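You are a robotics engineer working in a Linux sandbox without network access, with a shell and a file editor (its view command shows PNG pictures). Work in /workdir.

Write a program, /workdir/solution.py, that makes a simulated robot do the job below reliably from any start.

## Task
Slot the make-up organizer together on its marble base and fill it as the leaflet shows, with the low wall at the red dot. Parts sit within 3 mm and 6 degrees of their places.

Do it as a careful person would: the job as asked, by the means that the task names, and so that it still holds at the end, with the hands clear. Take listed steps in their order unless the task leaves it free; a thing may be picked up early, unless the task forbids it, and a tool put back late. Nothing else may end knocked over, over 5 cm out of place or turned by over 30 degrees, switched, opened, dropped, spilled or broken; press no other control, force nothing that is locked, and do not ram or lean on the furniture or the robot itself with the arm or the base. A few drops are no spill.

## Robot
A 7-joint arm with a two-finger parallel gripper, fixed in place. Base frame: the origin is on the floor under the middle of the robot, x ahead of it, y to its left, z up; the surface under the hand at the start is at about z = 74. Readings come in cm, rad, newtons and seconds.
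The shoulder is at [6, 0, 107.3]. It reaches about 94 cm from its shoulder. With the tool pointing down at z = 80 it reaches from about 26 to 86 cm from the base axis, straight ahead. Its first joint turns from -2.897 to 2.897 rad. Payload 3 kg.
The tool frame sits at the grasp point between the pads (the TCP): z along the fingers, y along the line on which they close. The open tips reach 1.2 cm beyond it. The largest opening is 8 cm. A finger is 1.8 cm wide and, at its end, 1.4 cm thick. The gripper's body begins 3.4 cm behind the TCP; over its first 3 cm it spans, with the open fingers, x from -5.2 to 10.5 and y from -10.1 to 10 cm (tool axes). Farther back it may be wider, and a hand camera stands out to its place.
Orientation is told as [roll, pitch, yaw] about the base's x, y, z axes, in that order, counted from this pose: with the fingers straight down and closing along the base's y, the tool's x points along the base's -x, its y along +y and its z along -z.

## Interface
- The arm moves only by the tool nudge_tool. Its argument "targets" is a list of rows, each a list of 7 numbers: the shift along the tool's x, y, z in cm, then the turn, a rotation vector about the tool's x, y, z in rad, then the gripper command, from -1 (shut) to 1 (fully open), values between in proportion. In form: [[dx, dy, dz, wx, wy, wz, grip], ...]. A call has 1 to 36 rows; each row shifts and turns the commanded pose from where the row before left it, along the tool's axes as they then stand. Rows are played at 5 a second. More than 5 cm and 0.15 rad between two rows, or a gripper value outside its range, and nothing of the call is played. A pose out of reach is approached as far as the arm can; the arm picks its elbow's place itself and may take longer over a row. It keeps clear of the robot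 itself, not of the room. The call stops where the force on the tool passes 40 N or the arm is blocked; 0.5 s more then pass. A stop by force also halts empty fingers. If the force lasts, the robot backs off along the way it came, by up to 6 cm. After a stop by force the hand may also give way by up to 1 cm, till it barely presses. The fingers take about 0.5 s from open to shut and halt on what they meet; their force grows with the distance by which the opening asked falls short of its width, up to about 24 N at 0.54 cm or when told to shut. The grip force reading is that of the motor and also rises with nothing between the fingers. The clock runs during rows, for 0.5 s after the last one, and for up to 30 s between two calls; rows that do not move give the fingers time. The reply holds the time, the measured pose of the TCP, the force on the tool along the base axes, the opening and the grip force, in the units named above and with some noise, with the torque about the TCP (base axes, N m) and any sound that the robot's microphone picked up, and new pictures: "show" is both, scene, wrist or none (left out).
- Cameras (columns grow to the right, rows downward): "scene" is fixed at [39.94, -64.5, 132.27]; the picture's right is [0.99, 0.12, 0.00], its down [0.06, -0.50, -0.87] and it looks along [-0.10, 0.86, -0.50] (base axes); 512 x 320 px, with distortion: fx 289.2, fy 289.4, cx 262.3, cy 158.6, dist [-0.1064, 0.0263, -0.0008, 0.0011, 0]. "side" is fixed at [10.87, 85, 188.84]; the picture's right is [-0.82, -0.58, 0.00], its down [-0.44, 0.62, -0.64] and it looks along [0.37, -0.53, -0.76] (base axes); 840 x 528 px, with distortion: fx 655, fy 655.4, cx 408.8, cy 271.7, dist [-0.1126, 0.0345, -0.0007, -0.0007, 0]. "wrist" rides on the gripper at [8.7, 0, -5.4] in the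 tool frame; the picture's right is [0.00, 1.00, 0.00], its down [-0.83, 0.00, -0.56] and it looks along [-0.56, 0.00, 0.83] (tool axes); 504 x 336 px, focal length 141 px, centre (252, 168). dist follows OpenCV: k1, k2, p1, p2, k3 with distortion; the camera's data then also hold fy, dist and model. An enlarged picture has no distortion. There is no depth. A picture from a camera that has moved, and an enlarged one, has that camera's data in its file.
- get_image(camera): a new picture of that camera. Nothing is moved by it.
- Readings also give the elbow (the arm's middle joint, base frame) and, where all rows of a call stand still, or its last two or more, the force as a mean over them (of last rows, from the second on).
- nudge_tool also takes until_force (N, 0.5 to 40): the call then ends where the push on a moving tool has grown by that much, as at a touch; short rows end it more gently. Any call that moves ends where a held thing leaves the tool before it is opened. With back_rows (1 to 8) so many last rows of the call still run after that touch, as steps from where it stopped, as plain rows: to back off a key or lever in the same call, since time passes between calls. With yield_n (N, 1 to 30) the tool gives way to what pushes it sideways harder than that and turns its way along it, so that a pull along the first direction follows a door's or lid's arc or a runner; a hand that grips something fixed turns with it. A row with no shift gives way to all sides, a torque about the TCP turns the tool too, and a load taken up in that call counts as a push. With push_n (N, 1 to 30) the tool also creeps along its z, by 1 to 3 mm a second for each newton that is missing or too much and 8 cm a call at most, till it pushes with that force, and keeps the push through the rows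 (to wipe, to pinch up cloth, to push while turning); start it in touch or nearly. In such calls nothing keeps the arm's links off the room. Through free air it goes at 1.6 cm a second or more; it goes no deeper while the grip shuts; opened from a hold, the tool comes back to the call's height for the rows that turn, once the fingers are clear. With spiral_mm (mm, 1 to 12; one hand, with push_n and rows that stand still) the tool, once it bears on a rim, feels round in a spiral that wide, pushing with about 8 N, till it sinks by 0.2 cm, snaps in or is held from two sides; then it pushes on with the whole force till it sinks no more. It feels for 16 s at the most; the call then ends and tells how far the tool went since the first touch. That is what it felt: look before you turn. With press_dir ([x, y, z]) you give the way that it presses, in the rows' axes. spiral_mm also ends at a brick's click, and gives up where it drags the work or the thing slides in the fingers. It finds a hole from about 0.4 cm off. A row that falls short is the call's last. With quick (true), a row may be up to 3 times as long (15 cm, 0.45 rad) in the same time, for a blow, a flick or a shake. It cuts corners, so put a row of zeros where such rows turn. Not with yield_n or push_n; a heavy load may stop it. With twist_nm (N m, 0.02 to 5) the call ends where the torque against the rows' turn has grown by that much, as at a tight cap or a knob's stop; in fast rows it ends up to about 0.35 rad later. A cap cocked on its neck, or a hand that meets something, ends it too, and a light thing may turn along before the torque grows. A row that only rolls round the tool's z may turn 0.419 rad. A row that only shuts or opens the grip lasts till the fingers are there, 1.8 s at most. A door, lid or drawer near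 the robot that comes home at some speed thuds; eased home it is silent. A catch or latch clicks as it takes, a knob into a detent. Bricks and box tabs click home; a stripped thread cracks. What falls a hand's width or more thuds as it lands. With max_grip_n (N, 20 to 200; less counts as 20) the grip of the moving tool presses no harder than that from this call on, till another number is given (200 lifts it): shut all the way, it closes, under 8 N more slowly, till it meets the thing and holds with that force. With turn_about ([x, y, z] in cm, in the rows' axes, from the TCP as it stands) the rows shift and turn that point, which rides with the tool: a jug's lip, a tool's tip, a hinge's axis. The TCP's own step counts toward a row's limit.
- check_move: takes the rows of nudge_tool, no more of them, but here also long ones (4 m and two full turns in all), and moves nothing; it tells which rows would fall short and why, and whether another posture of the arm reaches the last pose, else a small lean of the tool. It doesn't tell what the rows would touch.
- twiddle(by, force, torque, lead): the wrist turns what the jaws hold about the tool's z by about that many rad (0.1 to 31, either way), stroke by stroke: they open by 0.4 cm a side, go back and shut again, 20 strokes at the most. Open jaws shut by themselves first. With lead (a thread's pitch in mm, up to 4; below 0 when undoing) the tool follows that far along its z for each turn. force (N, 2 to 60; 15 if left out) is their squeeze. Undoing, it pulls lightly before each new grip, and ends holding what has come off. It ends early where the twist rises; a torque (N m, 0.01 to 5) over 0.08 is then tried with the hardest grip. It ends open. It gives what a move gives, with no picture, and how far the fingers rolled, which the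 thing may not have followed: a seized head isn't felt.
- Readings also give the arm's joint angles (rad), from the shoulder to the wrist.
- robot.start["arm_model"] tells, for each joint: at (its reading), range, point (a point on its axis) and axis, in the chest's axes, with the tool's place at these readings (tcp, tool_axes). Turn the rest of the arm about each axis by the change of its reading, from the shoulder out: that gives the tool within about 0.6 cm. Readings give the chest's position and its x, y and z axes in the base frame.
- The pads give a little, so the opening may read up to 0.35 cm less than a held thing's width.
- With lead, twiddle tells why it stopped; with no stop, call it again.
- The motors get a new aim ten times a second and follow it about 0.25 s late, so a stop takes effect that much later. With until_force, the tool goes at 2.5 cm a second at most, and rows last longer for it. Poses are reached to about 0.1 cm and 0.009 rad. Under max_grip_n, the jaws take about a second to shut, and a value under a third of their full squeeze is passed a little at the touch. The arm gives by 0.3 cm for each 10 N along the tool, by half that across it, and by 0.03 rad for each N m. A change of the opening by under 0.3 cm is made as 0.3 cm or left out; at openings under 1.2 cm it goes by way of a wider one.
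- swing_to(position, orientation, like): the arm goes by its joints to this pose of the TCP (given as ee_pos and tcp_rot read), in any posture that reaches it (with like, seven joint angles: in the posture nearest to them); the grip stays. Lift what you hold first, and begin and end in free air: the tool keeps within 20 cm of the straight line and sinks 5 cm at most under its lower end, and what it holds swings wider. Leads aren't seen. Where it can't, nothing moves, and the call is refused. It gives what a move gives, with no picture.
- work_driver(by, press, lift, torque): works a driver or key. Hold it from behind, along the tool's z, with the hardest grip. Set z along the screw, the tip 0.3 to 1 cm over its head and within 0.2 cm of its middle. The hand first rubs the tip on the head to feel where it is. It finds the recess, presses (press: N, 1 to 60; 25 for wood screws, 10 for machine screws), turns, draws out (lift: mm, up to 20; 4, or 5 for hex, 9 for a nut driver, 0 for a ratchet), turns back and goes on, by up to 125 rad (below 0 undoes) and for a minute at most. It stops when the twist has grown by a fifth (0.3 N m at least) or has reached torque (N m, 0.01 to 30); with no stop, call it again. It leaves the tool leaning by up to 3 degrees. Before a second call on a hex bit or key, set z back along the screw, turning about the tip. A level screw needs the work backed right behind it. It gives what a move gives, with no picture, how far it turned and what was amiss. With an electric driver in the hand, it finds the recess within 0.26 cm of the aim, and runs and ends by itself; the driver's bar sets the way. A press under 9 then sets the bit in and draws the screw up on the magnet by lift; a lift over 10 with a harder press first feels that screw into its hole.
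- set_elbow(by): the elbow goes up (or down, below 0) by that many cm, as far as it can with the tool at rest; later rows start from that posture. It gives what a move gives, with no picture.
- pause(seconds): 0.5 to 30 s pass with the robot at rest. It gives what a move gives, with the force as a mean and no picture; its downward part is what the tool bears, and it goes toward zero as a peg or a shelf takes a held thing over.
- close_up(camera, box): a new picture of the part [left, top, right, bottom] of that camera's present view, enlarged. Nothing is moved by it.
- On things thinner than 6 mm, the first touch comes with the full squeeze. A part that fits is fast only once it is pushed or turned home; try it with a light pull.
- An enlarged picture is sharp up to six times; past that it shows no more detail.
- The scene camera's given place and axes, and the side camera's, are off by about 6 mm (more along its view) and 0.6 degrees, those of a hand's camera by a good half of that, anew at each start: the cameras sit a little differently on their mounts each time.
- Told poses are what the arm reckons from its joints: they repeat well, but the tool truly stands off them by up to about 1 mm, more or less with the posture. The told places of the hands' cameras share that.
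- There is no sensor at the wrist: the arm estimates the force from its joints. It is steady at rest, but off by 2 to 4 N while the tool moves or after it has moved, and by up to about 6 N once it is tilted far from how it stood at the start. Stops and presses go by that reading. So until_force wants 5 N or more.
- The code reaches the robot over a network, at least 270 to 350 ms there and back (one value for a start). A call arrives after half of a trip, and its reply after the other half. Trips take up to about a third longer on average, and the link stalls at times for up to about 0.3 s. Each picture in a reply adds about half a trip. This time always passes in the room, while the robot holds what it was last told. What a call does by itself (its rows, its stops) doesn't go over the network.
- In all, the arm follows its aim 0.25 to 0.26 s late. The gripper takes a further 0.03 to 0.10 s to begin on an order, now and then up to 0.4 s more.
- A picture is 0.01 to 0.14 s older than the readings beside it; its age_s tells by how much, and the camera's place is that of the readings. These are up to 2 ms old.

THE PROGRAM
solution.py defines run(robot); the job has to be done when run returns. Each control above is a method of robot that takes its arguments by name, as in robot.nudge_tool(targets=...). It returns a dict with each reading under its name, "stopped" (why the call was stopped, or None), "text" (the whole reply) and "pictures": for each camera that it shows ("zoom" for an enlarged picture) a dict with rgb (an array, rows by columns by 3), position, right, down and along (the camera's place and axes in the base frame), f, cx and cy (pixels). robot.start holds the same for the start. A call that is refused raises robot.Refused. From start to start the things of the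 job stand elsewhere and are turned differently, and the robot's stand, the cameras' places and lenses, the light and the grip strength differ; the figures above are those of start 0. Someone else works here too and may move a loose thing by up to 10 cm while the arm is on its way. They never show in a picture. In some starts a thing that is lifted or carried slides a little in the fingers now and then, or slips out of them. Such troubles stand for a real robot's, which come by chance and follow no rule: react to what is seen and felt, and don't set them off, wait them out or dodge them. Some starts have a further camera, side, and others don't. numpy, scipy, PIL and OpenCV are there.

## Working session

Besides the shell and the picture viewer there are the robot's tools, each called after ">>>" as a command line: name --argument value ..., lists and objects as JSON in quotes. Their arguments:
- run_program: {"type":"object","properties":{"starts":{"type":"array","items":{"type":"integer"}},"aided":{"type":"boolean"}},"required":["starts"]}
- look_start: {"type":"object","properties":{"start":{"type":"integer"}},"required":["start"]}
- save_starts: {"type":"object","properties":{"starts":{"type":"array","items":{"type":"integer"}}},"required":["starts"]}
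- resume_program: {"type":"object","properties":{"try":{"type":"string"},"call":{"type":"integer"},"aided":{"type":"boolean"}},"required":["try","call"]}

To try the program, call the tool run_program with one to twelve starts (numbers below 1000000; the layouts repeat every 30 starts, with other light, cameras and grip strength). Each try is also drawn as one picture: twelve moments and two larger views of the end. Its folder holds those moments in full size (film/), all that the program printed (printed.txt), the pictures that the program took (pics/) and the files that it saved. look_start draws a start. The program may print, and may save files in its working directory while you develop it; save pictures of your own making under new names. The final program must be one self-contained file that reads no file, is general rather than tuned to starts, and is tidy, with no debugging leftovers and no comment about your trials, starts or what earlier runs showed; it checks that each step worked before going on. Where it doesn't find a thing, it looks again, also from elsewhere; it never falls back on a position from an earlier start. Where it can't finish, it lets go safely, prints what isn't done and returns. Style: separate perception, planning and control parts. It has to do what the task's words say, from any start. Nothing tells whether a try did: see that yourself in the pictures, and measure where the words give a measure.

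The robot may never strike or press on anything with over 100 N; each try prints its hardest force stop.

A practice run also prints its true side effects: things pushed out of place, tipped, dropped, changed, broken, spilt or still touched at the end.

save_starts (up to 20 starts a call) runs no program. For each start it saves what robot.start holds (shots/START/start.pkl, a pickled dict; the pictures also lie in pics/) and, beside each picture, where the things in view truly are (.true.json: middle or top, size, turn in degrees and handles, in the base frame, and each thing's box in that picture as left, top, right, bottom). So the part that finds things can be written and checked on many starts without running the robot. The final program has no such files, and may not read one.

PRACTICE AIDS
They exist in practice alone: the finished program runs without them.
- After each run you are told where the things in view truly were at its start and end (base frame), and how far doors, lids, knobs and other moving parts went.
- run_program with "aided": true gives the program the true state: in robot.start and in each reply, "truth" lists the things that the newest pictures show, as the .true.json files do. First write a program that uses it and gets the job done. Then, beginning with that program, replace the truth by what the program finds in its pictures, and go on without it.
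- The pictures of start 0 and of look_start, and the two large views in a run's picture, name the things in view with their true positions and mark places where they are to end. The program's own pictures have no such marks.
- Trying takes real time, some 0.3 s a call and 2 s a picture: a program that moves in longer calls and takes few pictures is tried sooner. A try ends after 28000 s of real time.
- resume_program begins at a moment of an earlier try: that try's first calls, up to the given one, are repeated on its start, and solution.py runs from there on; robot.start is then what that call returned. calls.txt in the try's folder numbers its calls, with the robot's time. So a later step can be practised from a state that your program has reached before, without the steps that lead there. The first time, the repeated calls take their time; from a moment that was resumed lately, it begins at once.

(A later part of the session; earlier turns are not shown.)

View /workdir/pics/side_0.png

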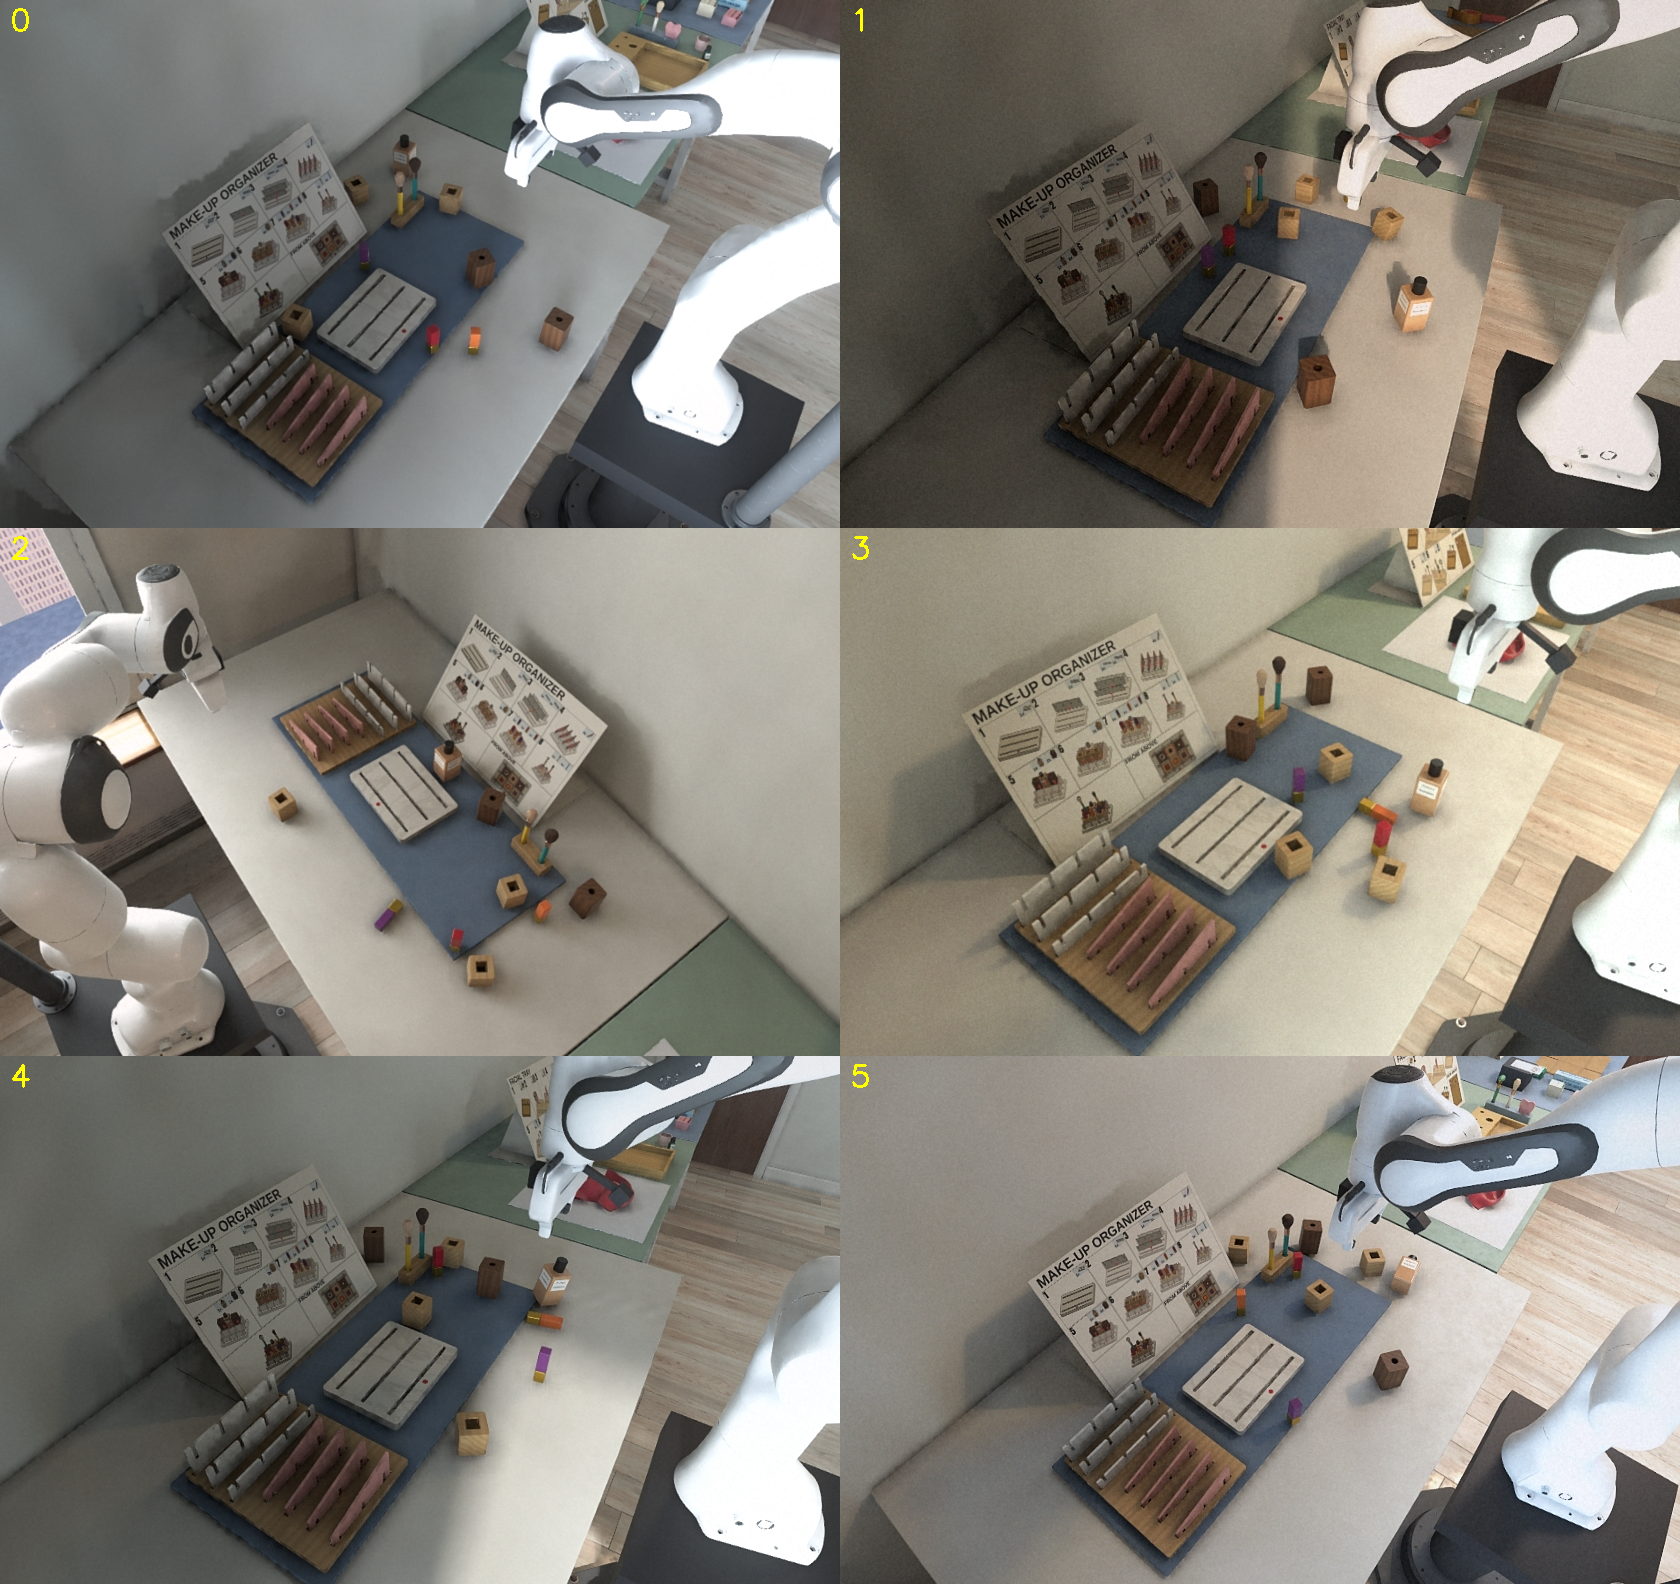

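```bash
cd /workdir; cat > solution.py <<'E'
import numpy as np, pickle
def run(robot):
    r=robot.close_up(camera="side", box=[160,120,370,350])
    print(r['text'], {k:(v.shape if k=='rgb' else v) for k,v in r['pictures']['zoom'].items()})
    r=robot.close_up(camera="side", box=[300,260,440,380])
    r=robot.close_up(camera="side", box=[190,310,390,490])
    r=robot.swing_to(position=[62,12,105],orientation=[0,-0.5,0])
    print(r['text'])
    r=robot.get_image(camera="wrist")
    r=robot.close_up(camera="wrist", box=[150,100,350,300])
    print(r['text'], {k:(v.shape if k=='rgb' else v) for k,v in r['pictures']['zoom'].items()})
    r=robot.swing_to(position=[62,12,100],orientation=[0,0,0])
    r=robot.get_image(camera="wrist")
    r=robot.swing_to(position=[62,12,100],orientation=[0,0.3,0])
    r=robot.get_image(camera="wrist")
E
```

```text
(no output)
```

>>> run_program --starts '[0]' --aided true

```text
start 0: the program ran to its end; ended at 9 s after 10 calls; force stops 0; side effects: none; picture: runs/003_start0/film.png
truly, at the start (base frame, cm): low white wall middle [68.9, 47.0, 77.0], turned -90.0 degrees; medium white wall middle [73.1, 47.0, 77.7], turned -90.0 degrees; tall white wall middle [77.3, 47.0, 78.4], turned -90.0 degrees; sloped pink wall middle [64.7, 47.0, 78.2], turned -90.0 degrees; sloped pink wall middle [60.5, 47.0, 78.2], turned -90.0 degrees; sloped pink wall middle [56.3, 47.0, 78.2], turned -90.0 degrees; sloped pink wall middle [52.1, 47.0, 78.2], turned -90.0 degrees; dark brush holder middle [30.7, 3.0, 77.7], turned 90.0 degrees; dark brush holder middle [52.0, -1.5, 78.5], turned -32.0 degrees; square foundation bottle middle [87.8, -22.6, 79.6], turned -171.0 degrees; pale lipstick holder middle [75.9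, 32.7, 77.5], turned 101.0 degrees; pale lipstick holder middle [70.0, -17.3, 77.5], turned 106.0 degrees; pale lipstick holder middle [91.5, -6.9, 76.7], turned 68.0 degrees; square red lipstick middle [50.0, 20.4, 78.5], turned 156.0 degrees; square orange lipstick middle [43.1, 15.3, 77.7], turned -59.0 degrees; square purple lipstick middle [75.1, 10.7, 78.5], turned -143.0 degrees
truly, at the end (base frame, cm): low white wall middle [68.9, 47.0, 77.0], turned -90.0 degrees; medium white wall middle [73.1, 47.0, 77.7], turned -90.0 degrees; tall white wall middle [77.3, 47.0, 78.4], turned -90.0 degrees; sloped pink wall middle [64.7, 47.0, 78.2], turned -90.0 degrees; sloped pink wall middle [60.5, 47.0, 78.2], turned -90.0 degrees; sloped pink wall middle [56.3, 47.0, 78.2], turned -90.0 degrees; sloped pink wall middle [52.1, 47.0, 78.2], turned -90.0 degrees; dark brush holder middle [30.7, 3.0, 77.7], turned 90.0 degrees; dark brush holder middle [52.0, -1.5, 78.5], turned -32.0 degrees; square foundation bottle middle [87.8, -22.6, 79.6], turned -171.0 degrees; pale lipstick holder middle [75.9, 32.7, 77.5], turned 101.0 degrees; pale lipstick holder middle [70.0, -17.3, 77.5], turned 106.0 degrees; pale lipstick holder middle [91.5, -6.9, 76.7], turned 68.0 degrees; square red lipstick middle [50.0, 20.4, 78.5], turned 156.0 degrees; square orange lipstick middle [43.1, 15.3, 77.7], turned -59.0 degrees; square purple lipstick middle [75.1, 10.7, 78.5], turned -143.0 degrees
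2.24 times; it has an f, cx and cy of its own {'position': array([ 10.87,  85.  , 188.84]), 'right': array([-0.8152, -0.5791,  0.    ]), 'down': array([-0.4429,  0.6235, -0.6442]), 'along': array([ 0.3731, -0.5252, -0.7648]), 'f': 1469.0, 'cx': 748.4, 'cy': 347.0, 'age_s': 0.099, 'rgb': (526, 840, 3)}
clock: 3.7
ee_pos: [62.04, 11.99, 104.98]
tcp_rot: [-0.002, -0.494, -0.003]
force: [0.4, 0.5, 2.3]
wrist_torque: [-0.17, -0.02, -0.18]
opening: 8.0
gripper_force: 0.1
joint angles: [0.155, -0.065, 0.051, 2.377, -0.281, 0.358, 0.45]
elbow: [12.08, 1.39, 139.38]
chest position: [-0.01, 0.01, 107.28]
chest axes: [[1.0, 0.0001, 0.0], [-0.0001, 1.0, 0.0], [0.0, 0.0, 1.0]]
1.68 times; it has an f, cx and cy of its own {'position': array([ 51.85,  12.06, 105.54]), 'right': array([0.0037, 1.    , 0.0016]), 'down': array([ 0.4607, -0.0032,  0.8876]), 'along': array([ 0.8876, -0.0025, -0.4607]), 'f': 237.6, 'cx': 255.4, 'cy': 114.2, 'age_s': 0.045, 'rgb': (336, 504, 3)}
```

```bash
cd /workdir; ls -R runs/003_start0; cat runs/003_start0/calls.txt; cat runs/003_start0/printed.txt | head -30
```

```text
runs/003_start0:
calls.txt
film
film.png
pics
printed.txt
solution.py

runs/003_start0/film:
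00_0s.png
01_0s.png
02_0s.png
03_6s.png
04_6s.png
05_6s.png
06_6s.png
07_6s.png
08_6s.png
09_9s.png
10_9s.png
11_9s.png

runs/003_start0/pics:
000_scene.json
000_scene.png
000_side.json
000_side.png
000_wrist.json
000_wrist.png
001_zoom.json
001_zoom.png
002_zoom.json
002_zoom.png
003_zoom.json
003_zoom.png
005_wrist.json
005_wrist.png
006_zoom.json
006_zoom.png
009_wrist.json
009_wrist.png
011_wrist.json
011_wrist.png
1 0.3 s close_up
2 0.8 s close_up
3 1.4 s close_up
4 3.7 s swing_to
5 4.0 s get_image
6 4.5 s close_up
7 6.4 s swing_to
8 6.8 s get_image
9 8.6 s swing_to
10 9.0 s get_image
2.24 times; it has an f, cx and cy of its own {'position': array([ 10.87,  85.  , 188.84]), 'right': array([-0.8152, -0.5791,  0.    ]), 'down': array([-0.4429,  0.6235, -0.6442]), 'along': array([ 0.3731, -0.5252, -0.7648]), 'f': 1469.0, 'cx': 748.4, 'cy': 347.0, 'age_s': 0.099, 'rgb': (526, 840, 3)}
clock: 3.7
ee_pos: [62.04, 11.99, 104.98]
tcp_rot: [-0.002, -0.494, -0.003]
force: [0.4, 0.5, 2.3]
wrist_torque: [-0.17, -0.02, -0.18]
opening: 8.0
gripper_force: 0.1
joint angles: [0.155, -0.065, 0.051, 2.377, -0.281, 0.358, 0.45]
elbow: [12.08, 1.39, 139.38]
chest position: [-0.01, 0.01, 107.28]
chest axes: [[1.0, 0.0001, 0.0], [-0.0001, 1.0, 0.0], [0.0, 0.0, 1.0]]
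1.68 times; it has an f, cx and cy of its own {'position': array([ 51.85,  12.06, 105.54]), 'right': array([0.0037, 1.    , 0.0016]), 'down': array([ 0.4607, -0.0032,  0.8876]), 'along': array([ 0.8876, -0.0025, -0.4607]), 'f': 237.6, 'cx': 255.4, 'cy': 114.2, 'age_s': 0.045, 'rgb': (336, 504, 3)}
```

View /workdir/runs/003_start0/film.png

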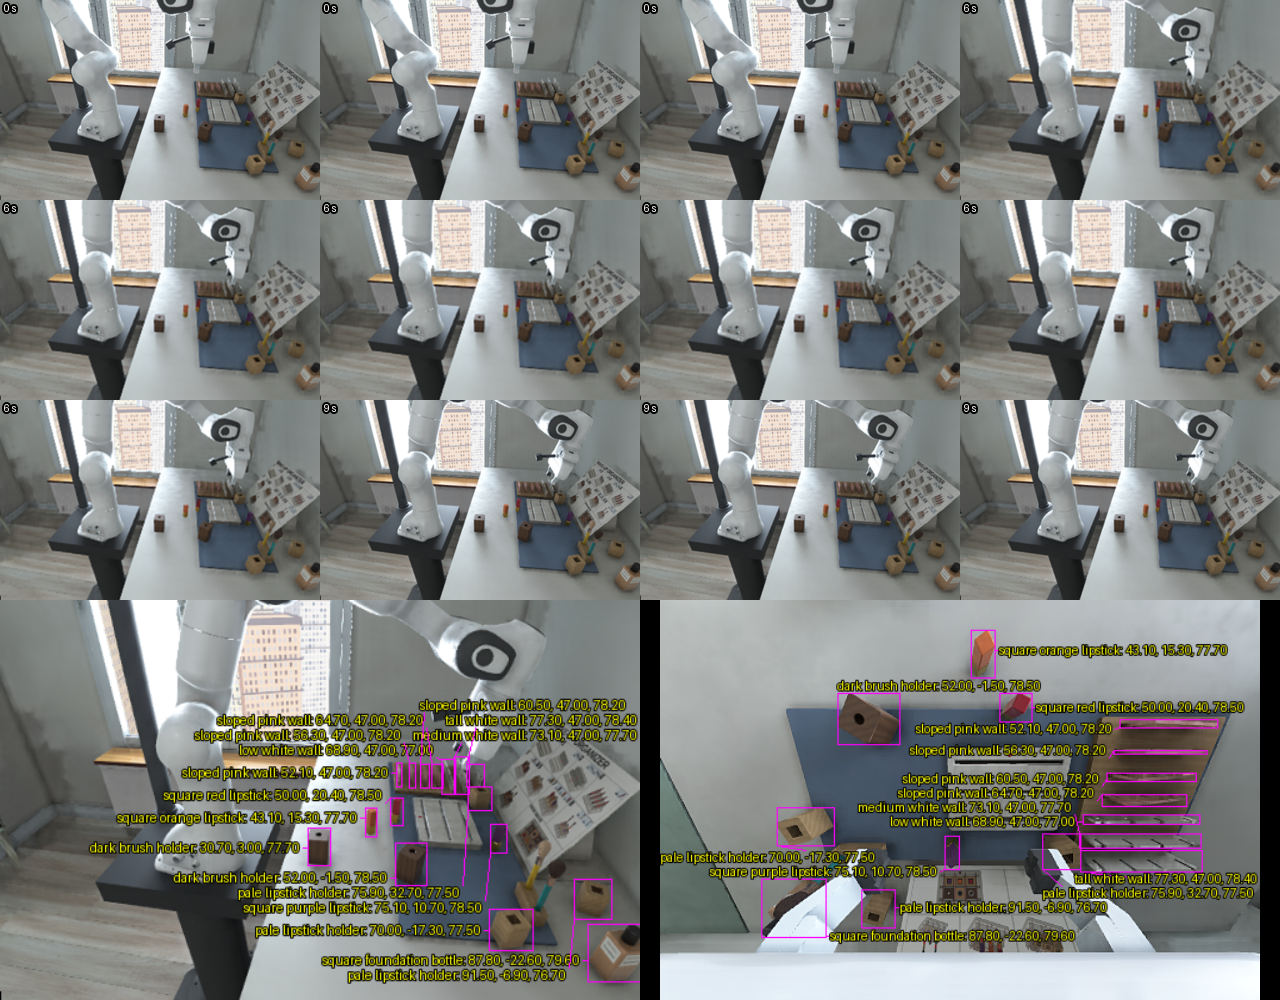

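View /workdir/runs/003_start0/pics/001_zoom.png

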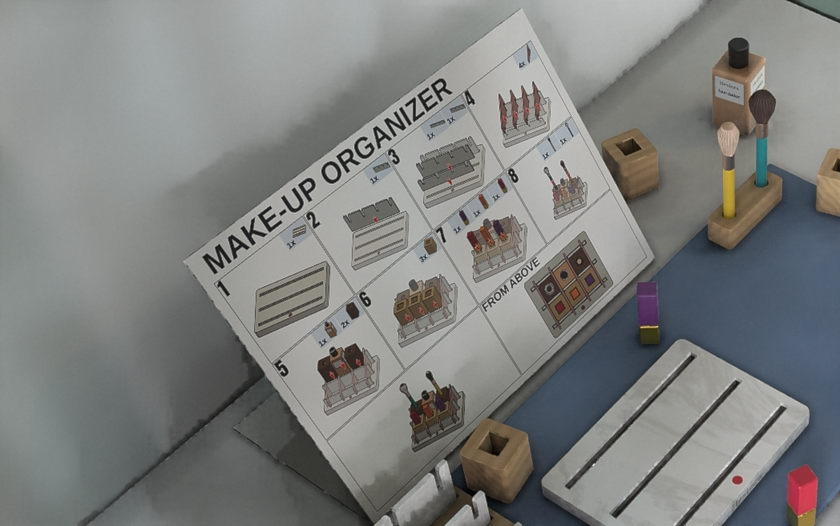

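View /workdir/runs/003_start0/pics/002_zoom.png

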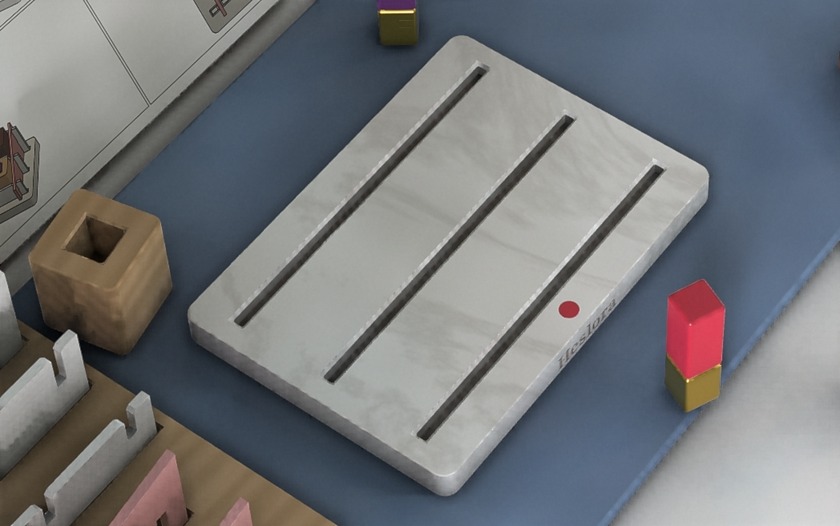

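View /workdir/runs/003_start0/pics/003_zoom.png

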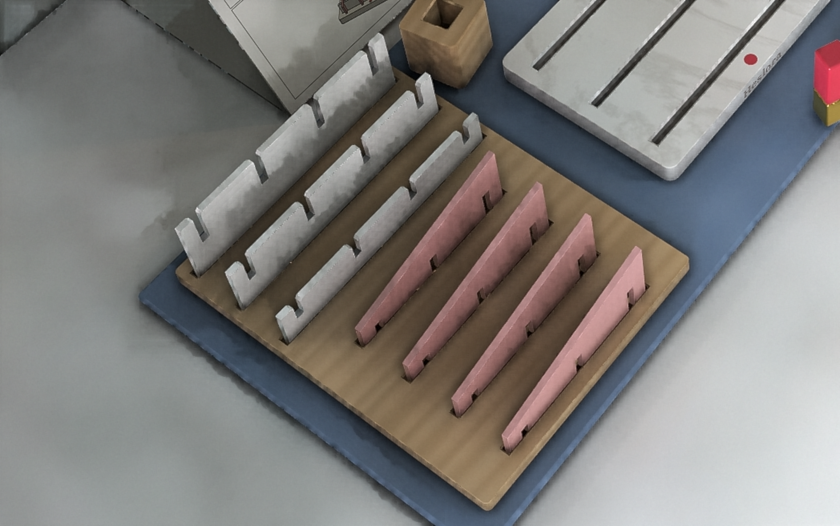

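View /workdir/runs/003_start0/pics/006_zoom.png

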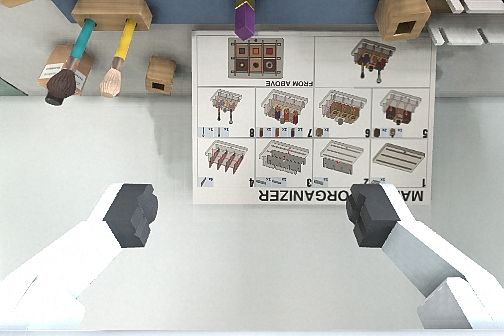

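View /workdir/runs/003_start0/pics/009_wrist.png

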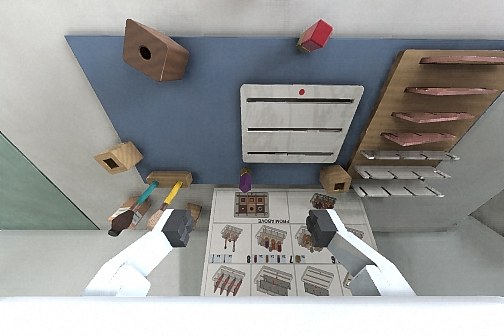

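```bash
cd /workdir; cat > solution.py <<'E'
import numpy as np, pickle, cv2
def run(robot):
    t=[t for t in robot.start['truth'] if 'low white' in t['name']][0]
    x,y=t['centre'][0]-68.9,t['centre'][1]-47
    r=robot.swing_to(position=[72+x,18+y,103],orientation=[0,-0.25,0])
    r=robot.get_image(camera="wrist")
    for j in range(3):
      row=[]
      for i in range(3):
        r=robot.close_up(camera="wrist", box=[150+i*70,60+j*47,220+i*70,107+j*47])
E
```

```text
(no output)
```

>>> run_program --starts '[0]' --aided true

```text
start 0: the program ran to its end; ended at 8 s after 11 calls; force stops 0; side effects: none; picture: runs/004_start0/film.png
truly, at the start (base frame, cm): low white wall middle [68.9, 47.0, 77.0], turned -90.0 degrees; medium white wall middle [73.1, 47.0, 77.7], turned -90.0 degrees; tall white wall middle [77.3, 47.0, 78.4], turned -90.0 degrees; sloped pink wall middle [64.7, 47.0, 78.2], turned -90.0 degrees; sloped pink wall middle [60.5, 47.0, 78.2], turned -90.0 degrees; sloped pink wall middle [56.3, 47.0, 78.2], turned -90.0 degrees; sloped pink wall middle [52.1, 47.0, 78.2], turned -90.0 degrees; dark brush holder middle [30.7, 3.0, 77.7], turned 90.0 degrees; dark brush holder middle [52.0, -1.5, 78.5], turned -32.0 degrees; square foundation bottle middle [87.8, -22.6, 79.6], turned -171.0 degrees; pale lipstick holder middle [75.9, 32.7, 77.5], turned 101.0 degrees; pale lipstick holder middle [70.0, -17.3, 77.5], turned 106.0 degrees; pale lipstick holder middle [91.5, -6.9, 76.7], turned 68.0 degrees; square red lipstick middle [50.0, 20.4, 78.5], turned 156.0 degrees; square orange lipstick middle [43.1, 15.3, 77.7], turned -59.0 degrees; square purple lipstick middle [75.1, 10.7, 78.5], turned -143.0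 degrees
truly, at the end (base frame, cm): low white wall middle [68.9, 47.0, 77.0], turned -90.0 degrees; medium white wall middle [73.1, 47.0, 77.7], turned -90.0 degrees; tall white wall middle [77.3, 47.0, 78.4], turned -90.0 degrees; sloped pink wall middle [64.7, 47.0, 78.2], turned -90.0 degrees; sloped pink wall middle [60.5, 47.0, 78.2], turned -90.0 degrees; sloped pink wall middle [56.3, 47.0, 78.2], turned -90.0 degrees; sloped pink wall middle [52.1, 47.0, 78.2], turned -90.0 degrees; dark brush holder middle [30.7, 3.0, 77.7], turned 90.0 degrees; dark brush holder middle [52.0, -1.5, 78.5], turned -32.0 degrees; square foundation bottle middle [87.8, -22.6, 79.6], turned -171.0 degrees; pale lipstick holder middle [75.9, 32.7, 77.5], turned 101.0 degrees; pale lipstick holder middle [70.0, -17.3, 77.5], turned 106.0 degrees; pale lipstick holder middle [91.5, -6.9, 76.7], turned 68.0 degrees; square red lipstick middle [50.0, 20.4, 78.5], turned 156.0 degrees; square orange lipstick middle [43.1, 15.3, 77.7], turned -59.0 degrees; square purple lipstick middle [75.1, 10.7, 78.5], turned -143.0 degrees
```

```bash
cd /workdir; ls runs/004_start0/pics; python3 - <<'E'
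import cv2, numpy as np, glob,json
fs=sorted(glob.glob('runs/004_start0/pics/*zoom.png'))
ims=[cv2.imread(f) for f in fs]
print(json.load(open(fs[0][:-3]+'json')))
m=np.vstack([np.hstack(ims[j*3:j*3+3]) for j in range(3)])
cv2.imwrite('pics/leaflet0.png',m[::-1,::-1])
E
```

```text
000_scene.json
000_scene.png
000_side.json
000_side.png
000_wrist.json
000_wrist.png
002_wrist.json
002_wrist.png
003_zoom.json
003_zoom.png
004_zoom.json
004_zoom.png
005_zoom.json
005_zoom.png
006_zoom.json
006_zoom.png
007_zoom.json
007_zoom.png
009_zoom.json
009_zoom.png
010_zoom.json
010_zoom.png
011_zoom.json
011_zoom.png
012_zoom.json
012_zoom.png
{'position': [62.29, 18.05, 106.05], 'right': [-0.0017, 1.0, 0.0046], 'down': [0.6619, -0.0024, 0.7496], 'along': [0.7496, 0.0043, -0.6619], 'f': 1011.0, 'cx': 731.0, 'cy': 772.1, 'age_s': 0.025}
```

View /workdir/pics/leaflet0.png

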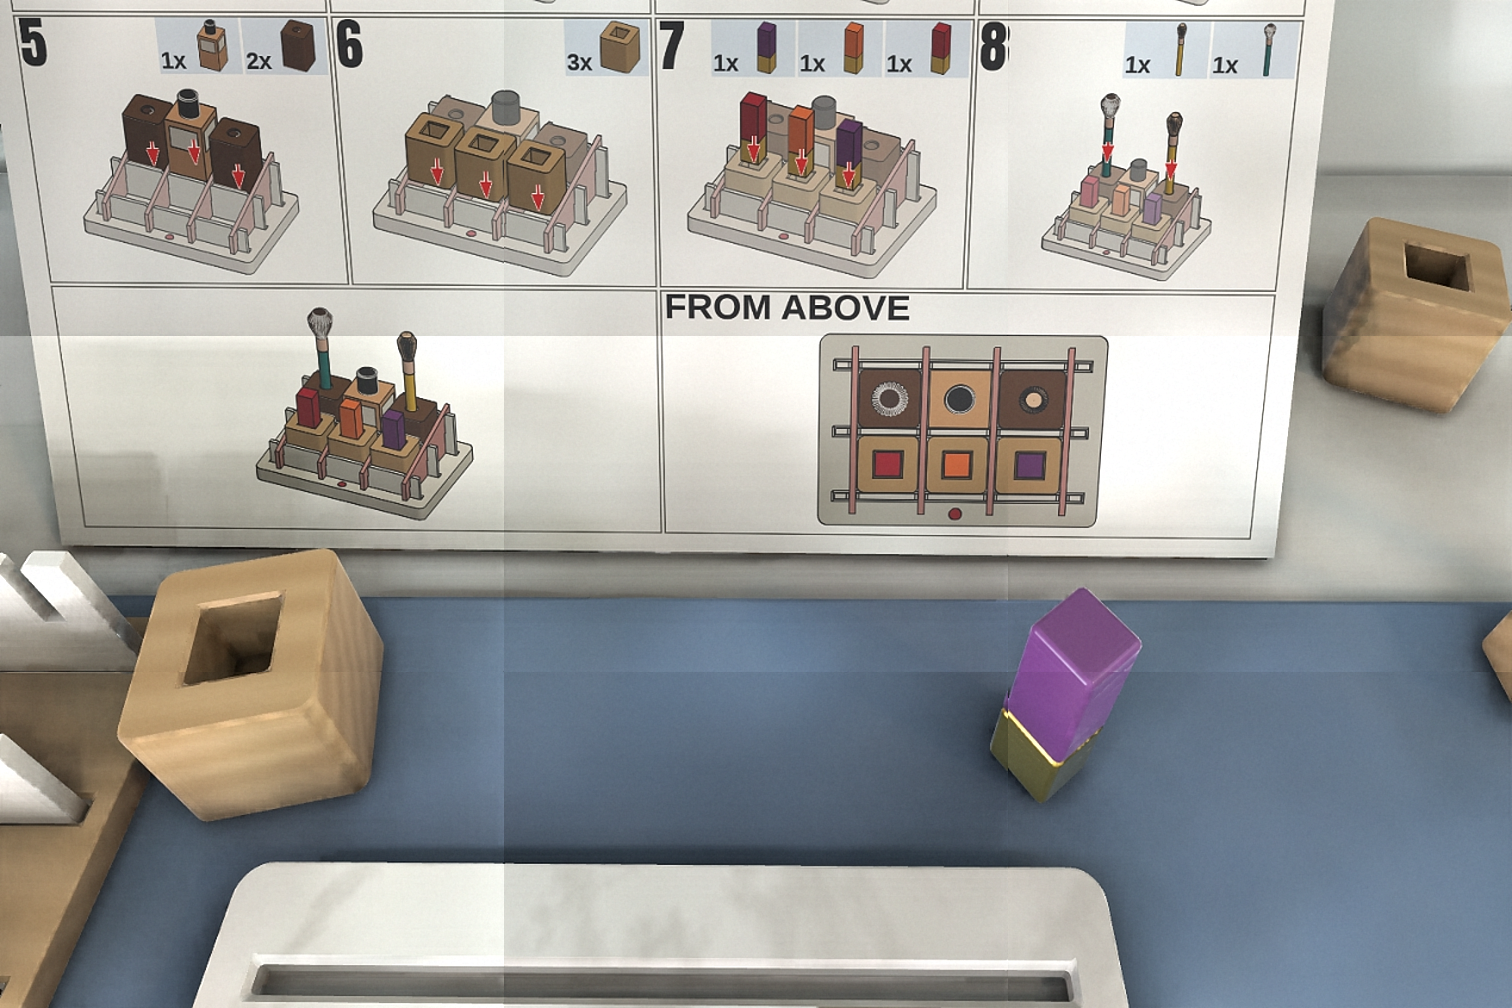

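```bash
cd /workdir; cat > solution.py <<'E'
import numpy as np, pickle, cv2
def run(robot):
    t=[t for t in robot.start['truth'] if 'low white' in t['name']][0]
    x,y=t['centre'][0]-68.9,t['centre'][1]-47
    r=robot.swing_to(position=[70+x,18+y,103],orientation=[0,-0.35,0])
    r=robot.get_image(camera="wrist")
    r=robot.close_up(camera="wrist", box=[160,50,350,190])
    for i in range(3):
        r=robot.close_up(camera="wrist", box=[150+i*70,118,220+i*70,165])
E
```

```text
(no output)
```

>>> run_program --starts '[0,1,2,33,64,95]' --aided true

```text
start 0: the program ran to its end; ended at 5 s after 6 calls; force stops 0; side effects: none; picture: runs/005_start0/film.png
truly, at the start (base frame, cm): low white wall middle [68.9, 47.0, 77.0], turned -90.0 degrees; medium white wall middle [73.1, 47.0, 77.7], turned -90.0 degrees; tall white wall middle [77.3, 47.0, 78.4], turned -90.0 degrees; sloped pink wall middle [64.7, 47.0, 78.2], turned -90.0 degrees; sloped pink wall middle [60.5, 47.0, 78.2], turned -90.0 degrees; sloped pink wall middle [56.3, 47.0, 78.2], turned -90.0 degrees; sloped pink wall middle [52.1, 47.0, 78.2], turned -90.0 degrees; dark brush holder middle [30.7, 3.0, 77.7], turned 90.0 degrees; dark brush holder middle [52.0, -1.5, 78.5], turned -32.0 degrees; square foundation bottle middle [87.8, -22.6, 79.6], turned -171.0 degrees; pale lipstick holder middle [75.9, 32.7, 77.5], turned 101.0 degrees; pale lipstick holder middle [70.0, -17.3, 77.5], turned 106.0 degrees; pale lipstick holder middle [91.5, -6.9, 76.7], turned 68.0 degrees; square red lipstick middle [50.0, 20.4, 78.5], turned 156.0 degrees; square orange lipstick middle [43.1, 15.3, 77.7], turned -59.0 degrees; square purple lipstick middle [75.1,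 10.7, 78.5], turned -143.0 degrees
truly, at the end (base frame, cm): low white wall middle [68.9, 47.0, 77.0], turned -90.0 degrees; medium white wall middle [73.1, 47.0, 77.7], turned -90.0 degrees; tall white wall middle [77.3, 47.0, 78.4], turned -90.0 degrees; sloped pink wall middle [64.7, 47.0, 78.2], turned -90.0 degrees; sloped pink wall middle [60.5, 47.0, 78.2], turned -90.0 degrees; sloped pink wall middle [56.3, 47.0, 78.2], turned -90.0 degrees; sloped pink wall middle [52.1, 47.0, 78.2], turned -90.0 degrees; dark brush holder middle [30.7, 3.0, 77.7], turned 90.0 degrees; dark brush holder middle [52.0, -1.5, 78.5], turned -32.0 degrees; square foundation bottle middle [87.8, -22.6, 79.6], turned -171.0 degrees; pale lipstick holder middle [75.9, 32.7, 77.5], turned 101.0 degrees; pale lipstick holder middle [70.0, -17.3, 77.5], turned 106.0 degrees; pale lipstick holder middle [91.5, -6.9, 76.7], turned 68.0 degrees; square red lipstick middle [50.0, 20.4, 78.5], turned 156.0 degrees; square orange lipstick middle [43.1, 15.3, 77.7], turned -59.0 degrees; square purple lipstick middle [75.1, 10.7, 78.5], turned -143.0 degrees

start 1: the program ran to its end; ended at 5 s after 6 calls; force stops 0; side effects: none; picture: runs/005_start1/film.png
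truly, at the start (base frame, cm): low white wall middle [68.9, 27.0, 77.0], turned -90.0 degrees; medium white wall middle [73.1, 27.0, 77.7], turned -90.0 degrees; tall white wall middle [77.3, 27.0, 78.4], turned -90.0 degrees; sloped pink wall middle [64.7, 27.0, 78.2], turned -90.0 degrees; sloped pink wall middle [60.5, 27.0, 78.2], turned -90.0 degrees; sloped pink wall middle [56.3, 27.0, 78.2], turned -90.0 degrees; sloped pink wall middle [52.1, 27.0, 78.2], turned -90.0 degrees; dark brush holder middle [45.2, 12.4, 77.7], turned -139.0 degrees; dark brush holder middle [89.3, -26.9, 77.7], turned -123.0 degrees; square foundation bottle middle [34.9, -11.5, 79.6], turned -52.0 degrees; pale lipstick holder middle [46.8, -37.4, 77.1], turned -115.0 degrees; pale lipstick holder middle [67.2, -26.6, 77.5], turned 108.0 degrees; pale lipstick holder middle [69.3, -43.4, 76.7], turned -5.0 degrees; square red lipstick middle [75.6, -13.4, 78.5], turned -10.0 degrees; square orange lipstick middle [59.5, -47.3, 77.7], turned -59.0 degrees; square purple lipstick middle [76.0, -5.3, 78.5], turned -103.0 degrees
truly, at the end (base frame, cm): low white wall middle [68.9, 27.0, 77.0], turned -90.0 degrees; medium white wall middle [73.1, 27.0, 77.7], turned -90.0 degrees; tall white wall middle [77.3, 27.0, 78.4], turned -90.0 degrees; sloped pink wall middle [64.7, 27.0, 78.2], turned -90.0 degrees; sloped pink wall middle [60.5, 27.0, 78.2], turned -90.0 degrees; sloped pink wall middle [56.3, 27.0, 78.2], turned -90.0 degrees; sloped pink wall middle [52.1, 27.0, 78.2], turned -90.0 degrees; dark brush holder middle [45.2, 12.4, 77.7], turned -139.0 degrees; dark brush holder middle [89.3, -26.9, 77.7], turned -123.0 degrees; square foundation bottle middle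 [34.9, -11.5, 79.6], turned -52.0 degrees; pale lipstick holder middle [46.8, -37.4, 77.1], turned -115.0 degrees; pale lipstick holder middle [67.2, -26.6, 77.5], turned 108.0 degrees; pale lipstick holder middle [69.3, -43.4, 76.7], turned -5.0 degrees; square red lipstick middle [75.6, -13.4, 78.5], turned -10.0 degrees; square orange lipstick middle [59.5, -47.3, 77.7], turned -59.0 degrees; square purple lipstick middle [76.0, -5.3, 78.5], turned -103.0 degrees

start 2: the program ran to its end; ended at 5 s after 6 calls; force stops 0; side effects: none; picture: runs/005_start2/film.png
truly, at the start (base frame, cm): low white wall middle [73.9, 42.0, 77.0], turned -90.0 degrees; medium white wall middle [78.1, 42.0, 77.7], turned -90.0 degrees; tall white wall middle [82.3, 42.0, 78.4], turned -90.0 degrees; sloped pink wall middle [69.7, 42.0, 78.2], turned -90.0 degrees; sloped pink wall middle [65.5, 42.0, 78.2], turned -90.0 degrees; sloped pink wall middle [61.3, 42.0, 78.2], turned -90.0 degrees; sloped pink wall middle [57.1, 42.0, 78.2], turned -90.0 degrees; dark brush holder middle [84.3, -29.3, 77.7], turned 0.0 degrees; dark brush holder middle [81.6, -0.2, 78.5], turned -152.0 degrees; square foundation bottle middle [80.9, 15.2, 80.4], turned -92.0 degrees; pale lipstick holder middle [43.7, 28.3, 76.7], turned -84.0 degrees; pale lipstick holder middle [56.6, -28.2, 76.7], turned -124.0 degrees; pale lipstick holder middle [72.4, -18.7, 77.5], turned 73.0 degrees; square red lipstick middle [56.1, -20.9, 78.5], turned 131.0 degrees; square orange lipstick middle [74.5, -26.1, 77.7], turned 175.0 degrees; square purple lipstick middle [48.9, -7.4, 75.0], turned 107.0 degrees
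truly, at the end (base frame, cm): low white wall middle [73.9, 42.0, 77.0], turned -90.0 degrees; medium white wall middle [78.1, 42.0, 77.7], turned -90.0 degrees; tall white wall middle [82.3, 42.0, 78.4], turned -90.0 degrees; sloped pink wall middle [69.7, 42.0, 78.2], turned -90.0 degrees; sloped pink wall middle [65.5, 42.0, 78.2], turned -90.0 degrees; sloped pink wall middle [61.3, 42.0, 78.2], turned -90.0 degrees; sloped pink wall middle [57.1, 42.0, 78.2], turned -90.0 degrees; dark brush holder middle [84.3, -29.3, 77.7], turned 0.0 degrees; dark brush holder middle [81.6, -0.2, 78.5], turned -152.0 degrees; square foundation bottle middle [80.9, 15.2, 80.4], turned -92.0 degrees; pale lipstick holder middle [43.7, 28.3, 76.7], turned -84.0 degrees; pale lipstick holder middle [56.6, -28.2, 76.7], turned -124.0 degrees; pale lipstick holder middle [72.4, -18.7, 77.5], turned 73.0 degrees; square red lipstick middle [56.1, -20.9, 78.5], turned 131.0 degrees; square orange lipstick middle [74.5, -26.1, 77.7], turned 175.0 degrees; square purple lipstick middle [48.9, -7.4, 75.0], turned 107.0 degrees

start 33: the program ran to its end; ended at 6 s after 6 calls; force stops 0; side effects: none; picture: runs/005_start33/film.png
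truly, at the start (base frame, cm): low white wall middle [73.9, 47.0, 77.0], turned -90.0 degrees; medium white wall middle [78.1, 47.0, 77.7], turned -90.0 degrees; tall white wall middle [82.3, 47.0, 78.4], turned -90.0 degrees; sloped pink wall middle [69.7, 47.0, 78.2], turned -90.0 degrees; sloped pink wall middle [65.5, 47.0, 78.2], turned -90.0 degrees; sloped pink wall middle [61.3, 47.0, 78.2], turned -90.0 degrees; sloped pink wall middle [57.1, 47.0, 78.2], turned -90.0 degrees; dark brush holder middle [79.6, -25.0, 77.7], turned -129.0 degrees; dark brush holder middle [81.5, 1.9, 78.5], turned 101.0 degrees; square foundation bottle middle [44.3, -7.6, 79.6], turned 6.0 degrees; pale lipstick holder middle [56.2, 20.2, 77.5], turned 66.0 degrees; pale lipstick holder middle [41.3, 14.7, 76.7], turned -77.0 degrees; pale lipstick holder middle [62.8, -4.3, 77.5], turned -111.0 degrees; square red lipstick middle [46.0, 8.3, 77.7], turned -23.0 degrees; square orange lipstick middle [50.5, 0.2, 75.0], turned 89.0 degrees; square purple lipstick middle [64.5, 6.4, 78.5], turned -44.0 degrees
truly, at the end (base frame, cm): low white wall middle [73.9, 47.0, 77.0], turned -90.0 degrees; medium white wall middle [78.1, 47.0, 77.7], turned -90.0 degrees; tall white wall middle [82.3, 47.0, 78.4], turned -90.0 degrees; sloped pink wall middle [69.7, 47.0, 78.2], turned -90.0 degrees; sloped pink wall middle [65.5, 47.0, 78.2], turned -90.0 degrees; sloped pink wall middle [61.3, 47.0, 78.2], turned -90.0 degrees; sloped pink wall middle [57.1, 47.0, 78.2], turned -90.0 degrees; dark brush holder middle [79.6, -25.0, 77.7], turned -129.0 degrees; dark brush holder middle [81.5, 1.9, 78.5], turned 101.0 degrees; square foundation bottle middle [44.3, -7.6, 79.6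], turned 6.0 degrees; pale lipstick holder middle [56.2, 20.2, 77.5], turned 66.0 degrees; pale lipstick holder middle [41.3, 14.7, 76.7], turned -77.0 degrees; pale lipstick holder middle [62.8, -4.3, 77.5], turned -111.0 degrees; square red lipstick middle [46.0, 8.3, 77.7], turned -23.0 degrees; square orange lipstick middle [50.5, 0.2, 75.0], turned 89.0 degrees; square purple lipstick middle [64.5, 6.4, 78.5], turned -44.0 degrees

start 64: the program ran to its end; ended at 4 s after 6 calls; force stops 0; side effects: none; picture: runs/005_start64/film.png
truly, at the start (base frame, cm): low white wall middle [68.9, 32.0, 77.0], turned -90.0 degrees; medium white wall middle [73.1, 32.0, 77.7], turned -90.0 degrees; tall white wall middle [77.3, 32.0, 78.4], turned -90.0 degrees; sloped pink wall middle [64.7, 32.0, 78.2], turned -90.0 degrees; sloped pink wall middle [60.5, 32.0, 78.2], turned -90.0 degrees; sloped pink wall middle [56.3, 32.0, 78.2], turned -90.0 degrees; sloped pink wall middle [52.1, 32.0, 78.2], turned -90.0 degrees; dark brush holder middle [89.8, -25.7, 77.7], turned -59.0 degrees; dark brush holder middle [59.5, -26.9, 78.5], turned 10.0 degrees; square foundation bottle middle [46.8, -31.6, 80.1], turned -42.0 degrees; pale lipstick holder middle [44.4, 12.2, 76.7], turned 125.0 degrees; pale lipstick holder middle [67.9, -9.6, 77.5], turned 94.0 degrees; pale lipstick holder middle [72.3, -32.9, 77.5], turned -81.0 degrees; square red lipstick middle [72.5, -26.3, 78.5], turned -128.0 degrees; square orange lipstick middle [45.1, -23.7, 75.0], turned -76.0 degrees; square purple lipstick middle [40.0, -8.0, 77.7], turned -173.0 degrees
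truly, at the end (base frame, cm): low white wall middle [68.9, 32.0, 77.0], turned -90.0 degrees; medium white wall middle [73.1, 32.0, 77.7], turned -90.0 degrees; tall white wall middle [77.3, 32.0, 78.4], turned -90.0 degrees; sloped pink wall middle [64.7, 32.0, 78.2], turned -90.0 degrees; sloped pink wall middle [60.5, 32.0, 78.2], turned -90.0 degrees; sloped pink wall middle [56.3, 32.0, 78.2], turned -90.0 degrees; sloped pink wall middle [52.1, 32.0, 78.2], turned -90.0 degrees; dark brush holder middle [89.8, -25.7, 77.7], turned -59.0 degrees; dark brush holder middle [59.5, -26.9, 78.5], turned 10.0 degrees; square foundation bottle middle [46.8, -31.6, 80.1], turned -42.0 degrees; pale lipstick holder middle [44.4, 12.2, 76.7], turned 125.0 degrees; pale lipstick holder middle [67.9, -9.6, 77.5], turned 94.0 degrees; pale lipstick holder middle [72.3, -32.9, 77.5], turned -81.0 degrees; square red lipstick middle [72.5, -26.3, 78.5], turned -128.0 degrees; square orange lipstick middle [45.1, -23.7, 75.0], turned -76.0 degrees; square purple lipstick middle [40.0, -8.0, 77.7], turned -173.0 degrees

start 95: the program ran to its end; ended at 5 s after 6 calls; force stops 0; side effects: none; picture: runs/005_start95/film.png
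truly, at the start (base frame, cm): low white wall middle [68.9, 47.0, 77.0], turned -90.0 degrees; medium white wall middle [73.1, 47.0, 77.7], turned -90.0 degrees; tall white wall middle [77.3, 47.0, 78.4], turned -90.0 degrees; sloped pink wall middle [64.7, 47.0, 78.2], turned -90.0 degrees; sloped pink wall middle [60.5, 47.0, 78.2], turned -90.0 degrees; sloped pink wall middle [56.3, 47.0, 78.2], turned -90.0 degrees; sloped pink wall middle [52.1, 47.0, 78.2], turned -90.0 degrees; dark brush holder middle [39.7, 1.9, 77.7], turned -126.0 degrees; dark brush holder middle [75.8, -21.2, 78.1], turned 128.0 degrees; square foundation bottle middle [50.7, -27.6, 76.4], turned 11.0 degrees; pale lipstick holder middle [63.0, -5.9, 77.5], turned -102.0 degrees; pale lipstick holder middle [59.0, -24.5, 76.7], turned 47.0 degrees; pale lipstick holder middle [88.0, -7.0, 76.7], turned 31.0 degrees; square red lipstick middle [72.3, -10.1, 78.5], turned 139.0 degrees; square orange lipstick middle [75.5, 7.6, 78.5], turned -50.0 degrees; square purple lipstick middle [49.8, 22.7, 78.5], turned -113.0 degrees
truly, at the end (base frame, cm): low white wall middle [68.9, 47.0, 77.0], turned -90.0 degrees; medium white wall middle [73.1, 47.0, 77.7], turned -90.0 degrees; tall white wall middle [77.3, 47.0, 78.4], turned -90.0 degrees; sloped pink wall middle [64.7, 47.0, 78.2], turned -90.0 degrees; sloped pink wall middle [60.5, 47.0, 78.2], turned -90.0 degrees; sloped pink wall middle [56.3, 47.0, 78.2], turned -90.0 degrees; sloped pink wall middle [52.1, 47.0, 78.2], turned -90.0 degrees; dark brush holder middle [39.7, 1.9, 77.7], turned -126.0 degrees; dark brush holder middle [75.8, -21.2, 78.1], turned 128.0 degrees; square foundation bottle middle [50.7, -27.6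, 76.4], turned 11.0 degrees; pale lipstick holder middle [63.0, -5.9, 77.5], turned -102.0 degrees; pale lipstick holder middle [59.0, -24.5, 76.7], turned 47.0 degrees; pale lipstick holder middle [88.0, -7.0, 76.7], turned 31.0 degrees; square red lipstick middle [72.3, -10.1, 78.5], turned 139.0 degrees; square orange lipstick middle [75.5, 7.6, 78.5], turned -50.0 degrees; square purple lipstick middle [49.8, 22.7, 78.5], turned -113.0 degrees
```

```bash
cd /workdir; python3 - <<'E'
import cv2, numpy as np, glob,json
rows=[]
fs=sorted(glob.glob('runs/005_start0/pics/*zoom.png'))
top=np.hstack([cv2.imread(f) for f in fs[1:]])[::-1,::-1]
ims=[cv2.imread(sorted(glob.glob(f'runs/005_start{s}/pics/*zoom.png'))[0])[::-1,::-1] for s in (0,1,2,33,64,95)]
cv2.imwrite('pics/leaflets.png',np.vstack([top,np.hstack(ims[:3]),np.hstack(ims[3:])]))
E
```

```text
(no output)
```

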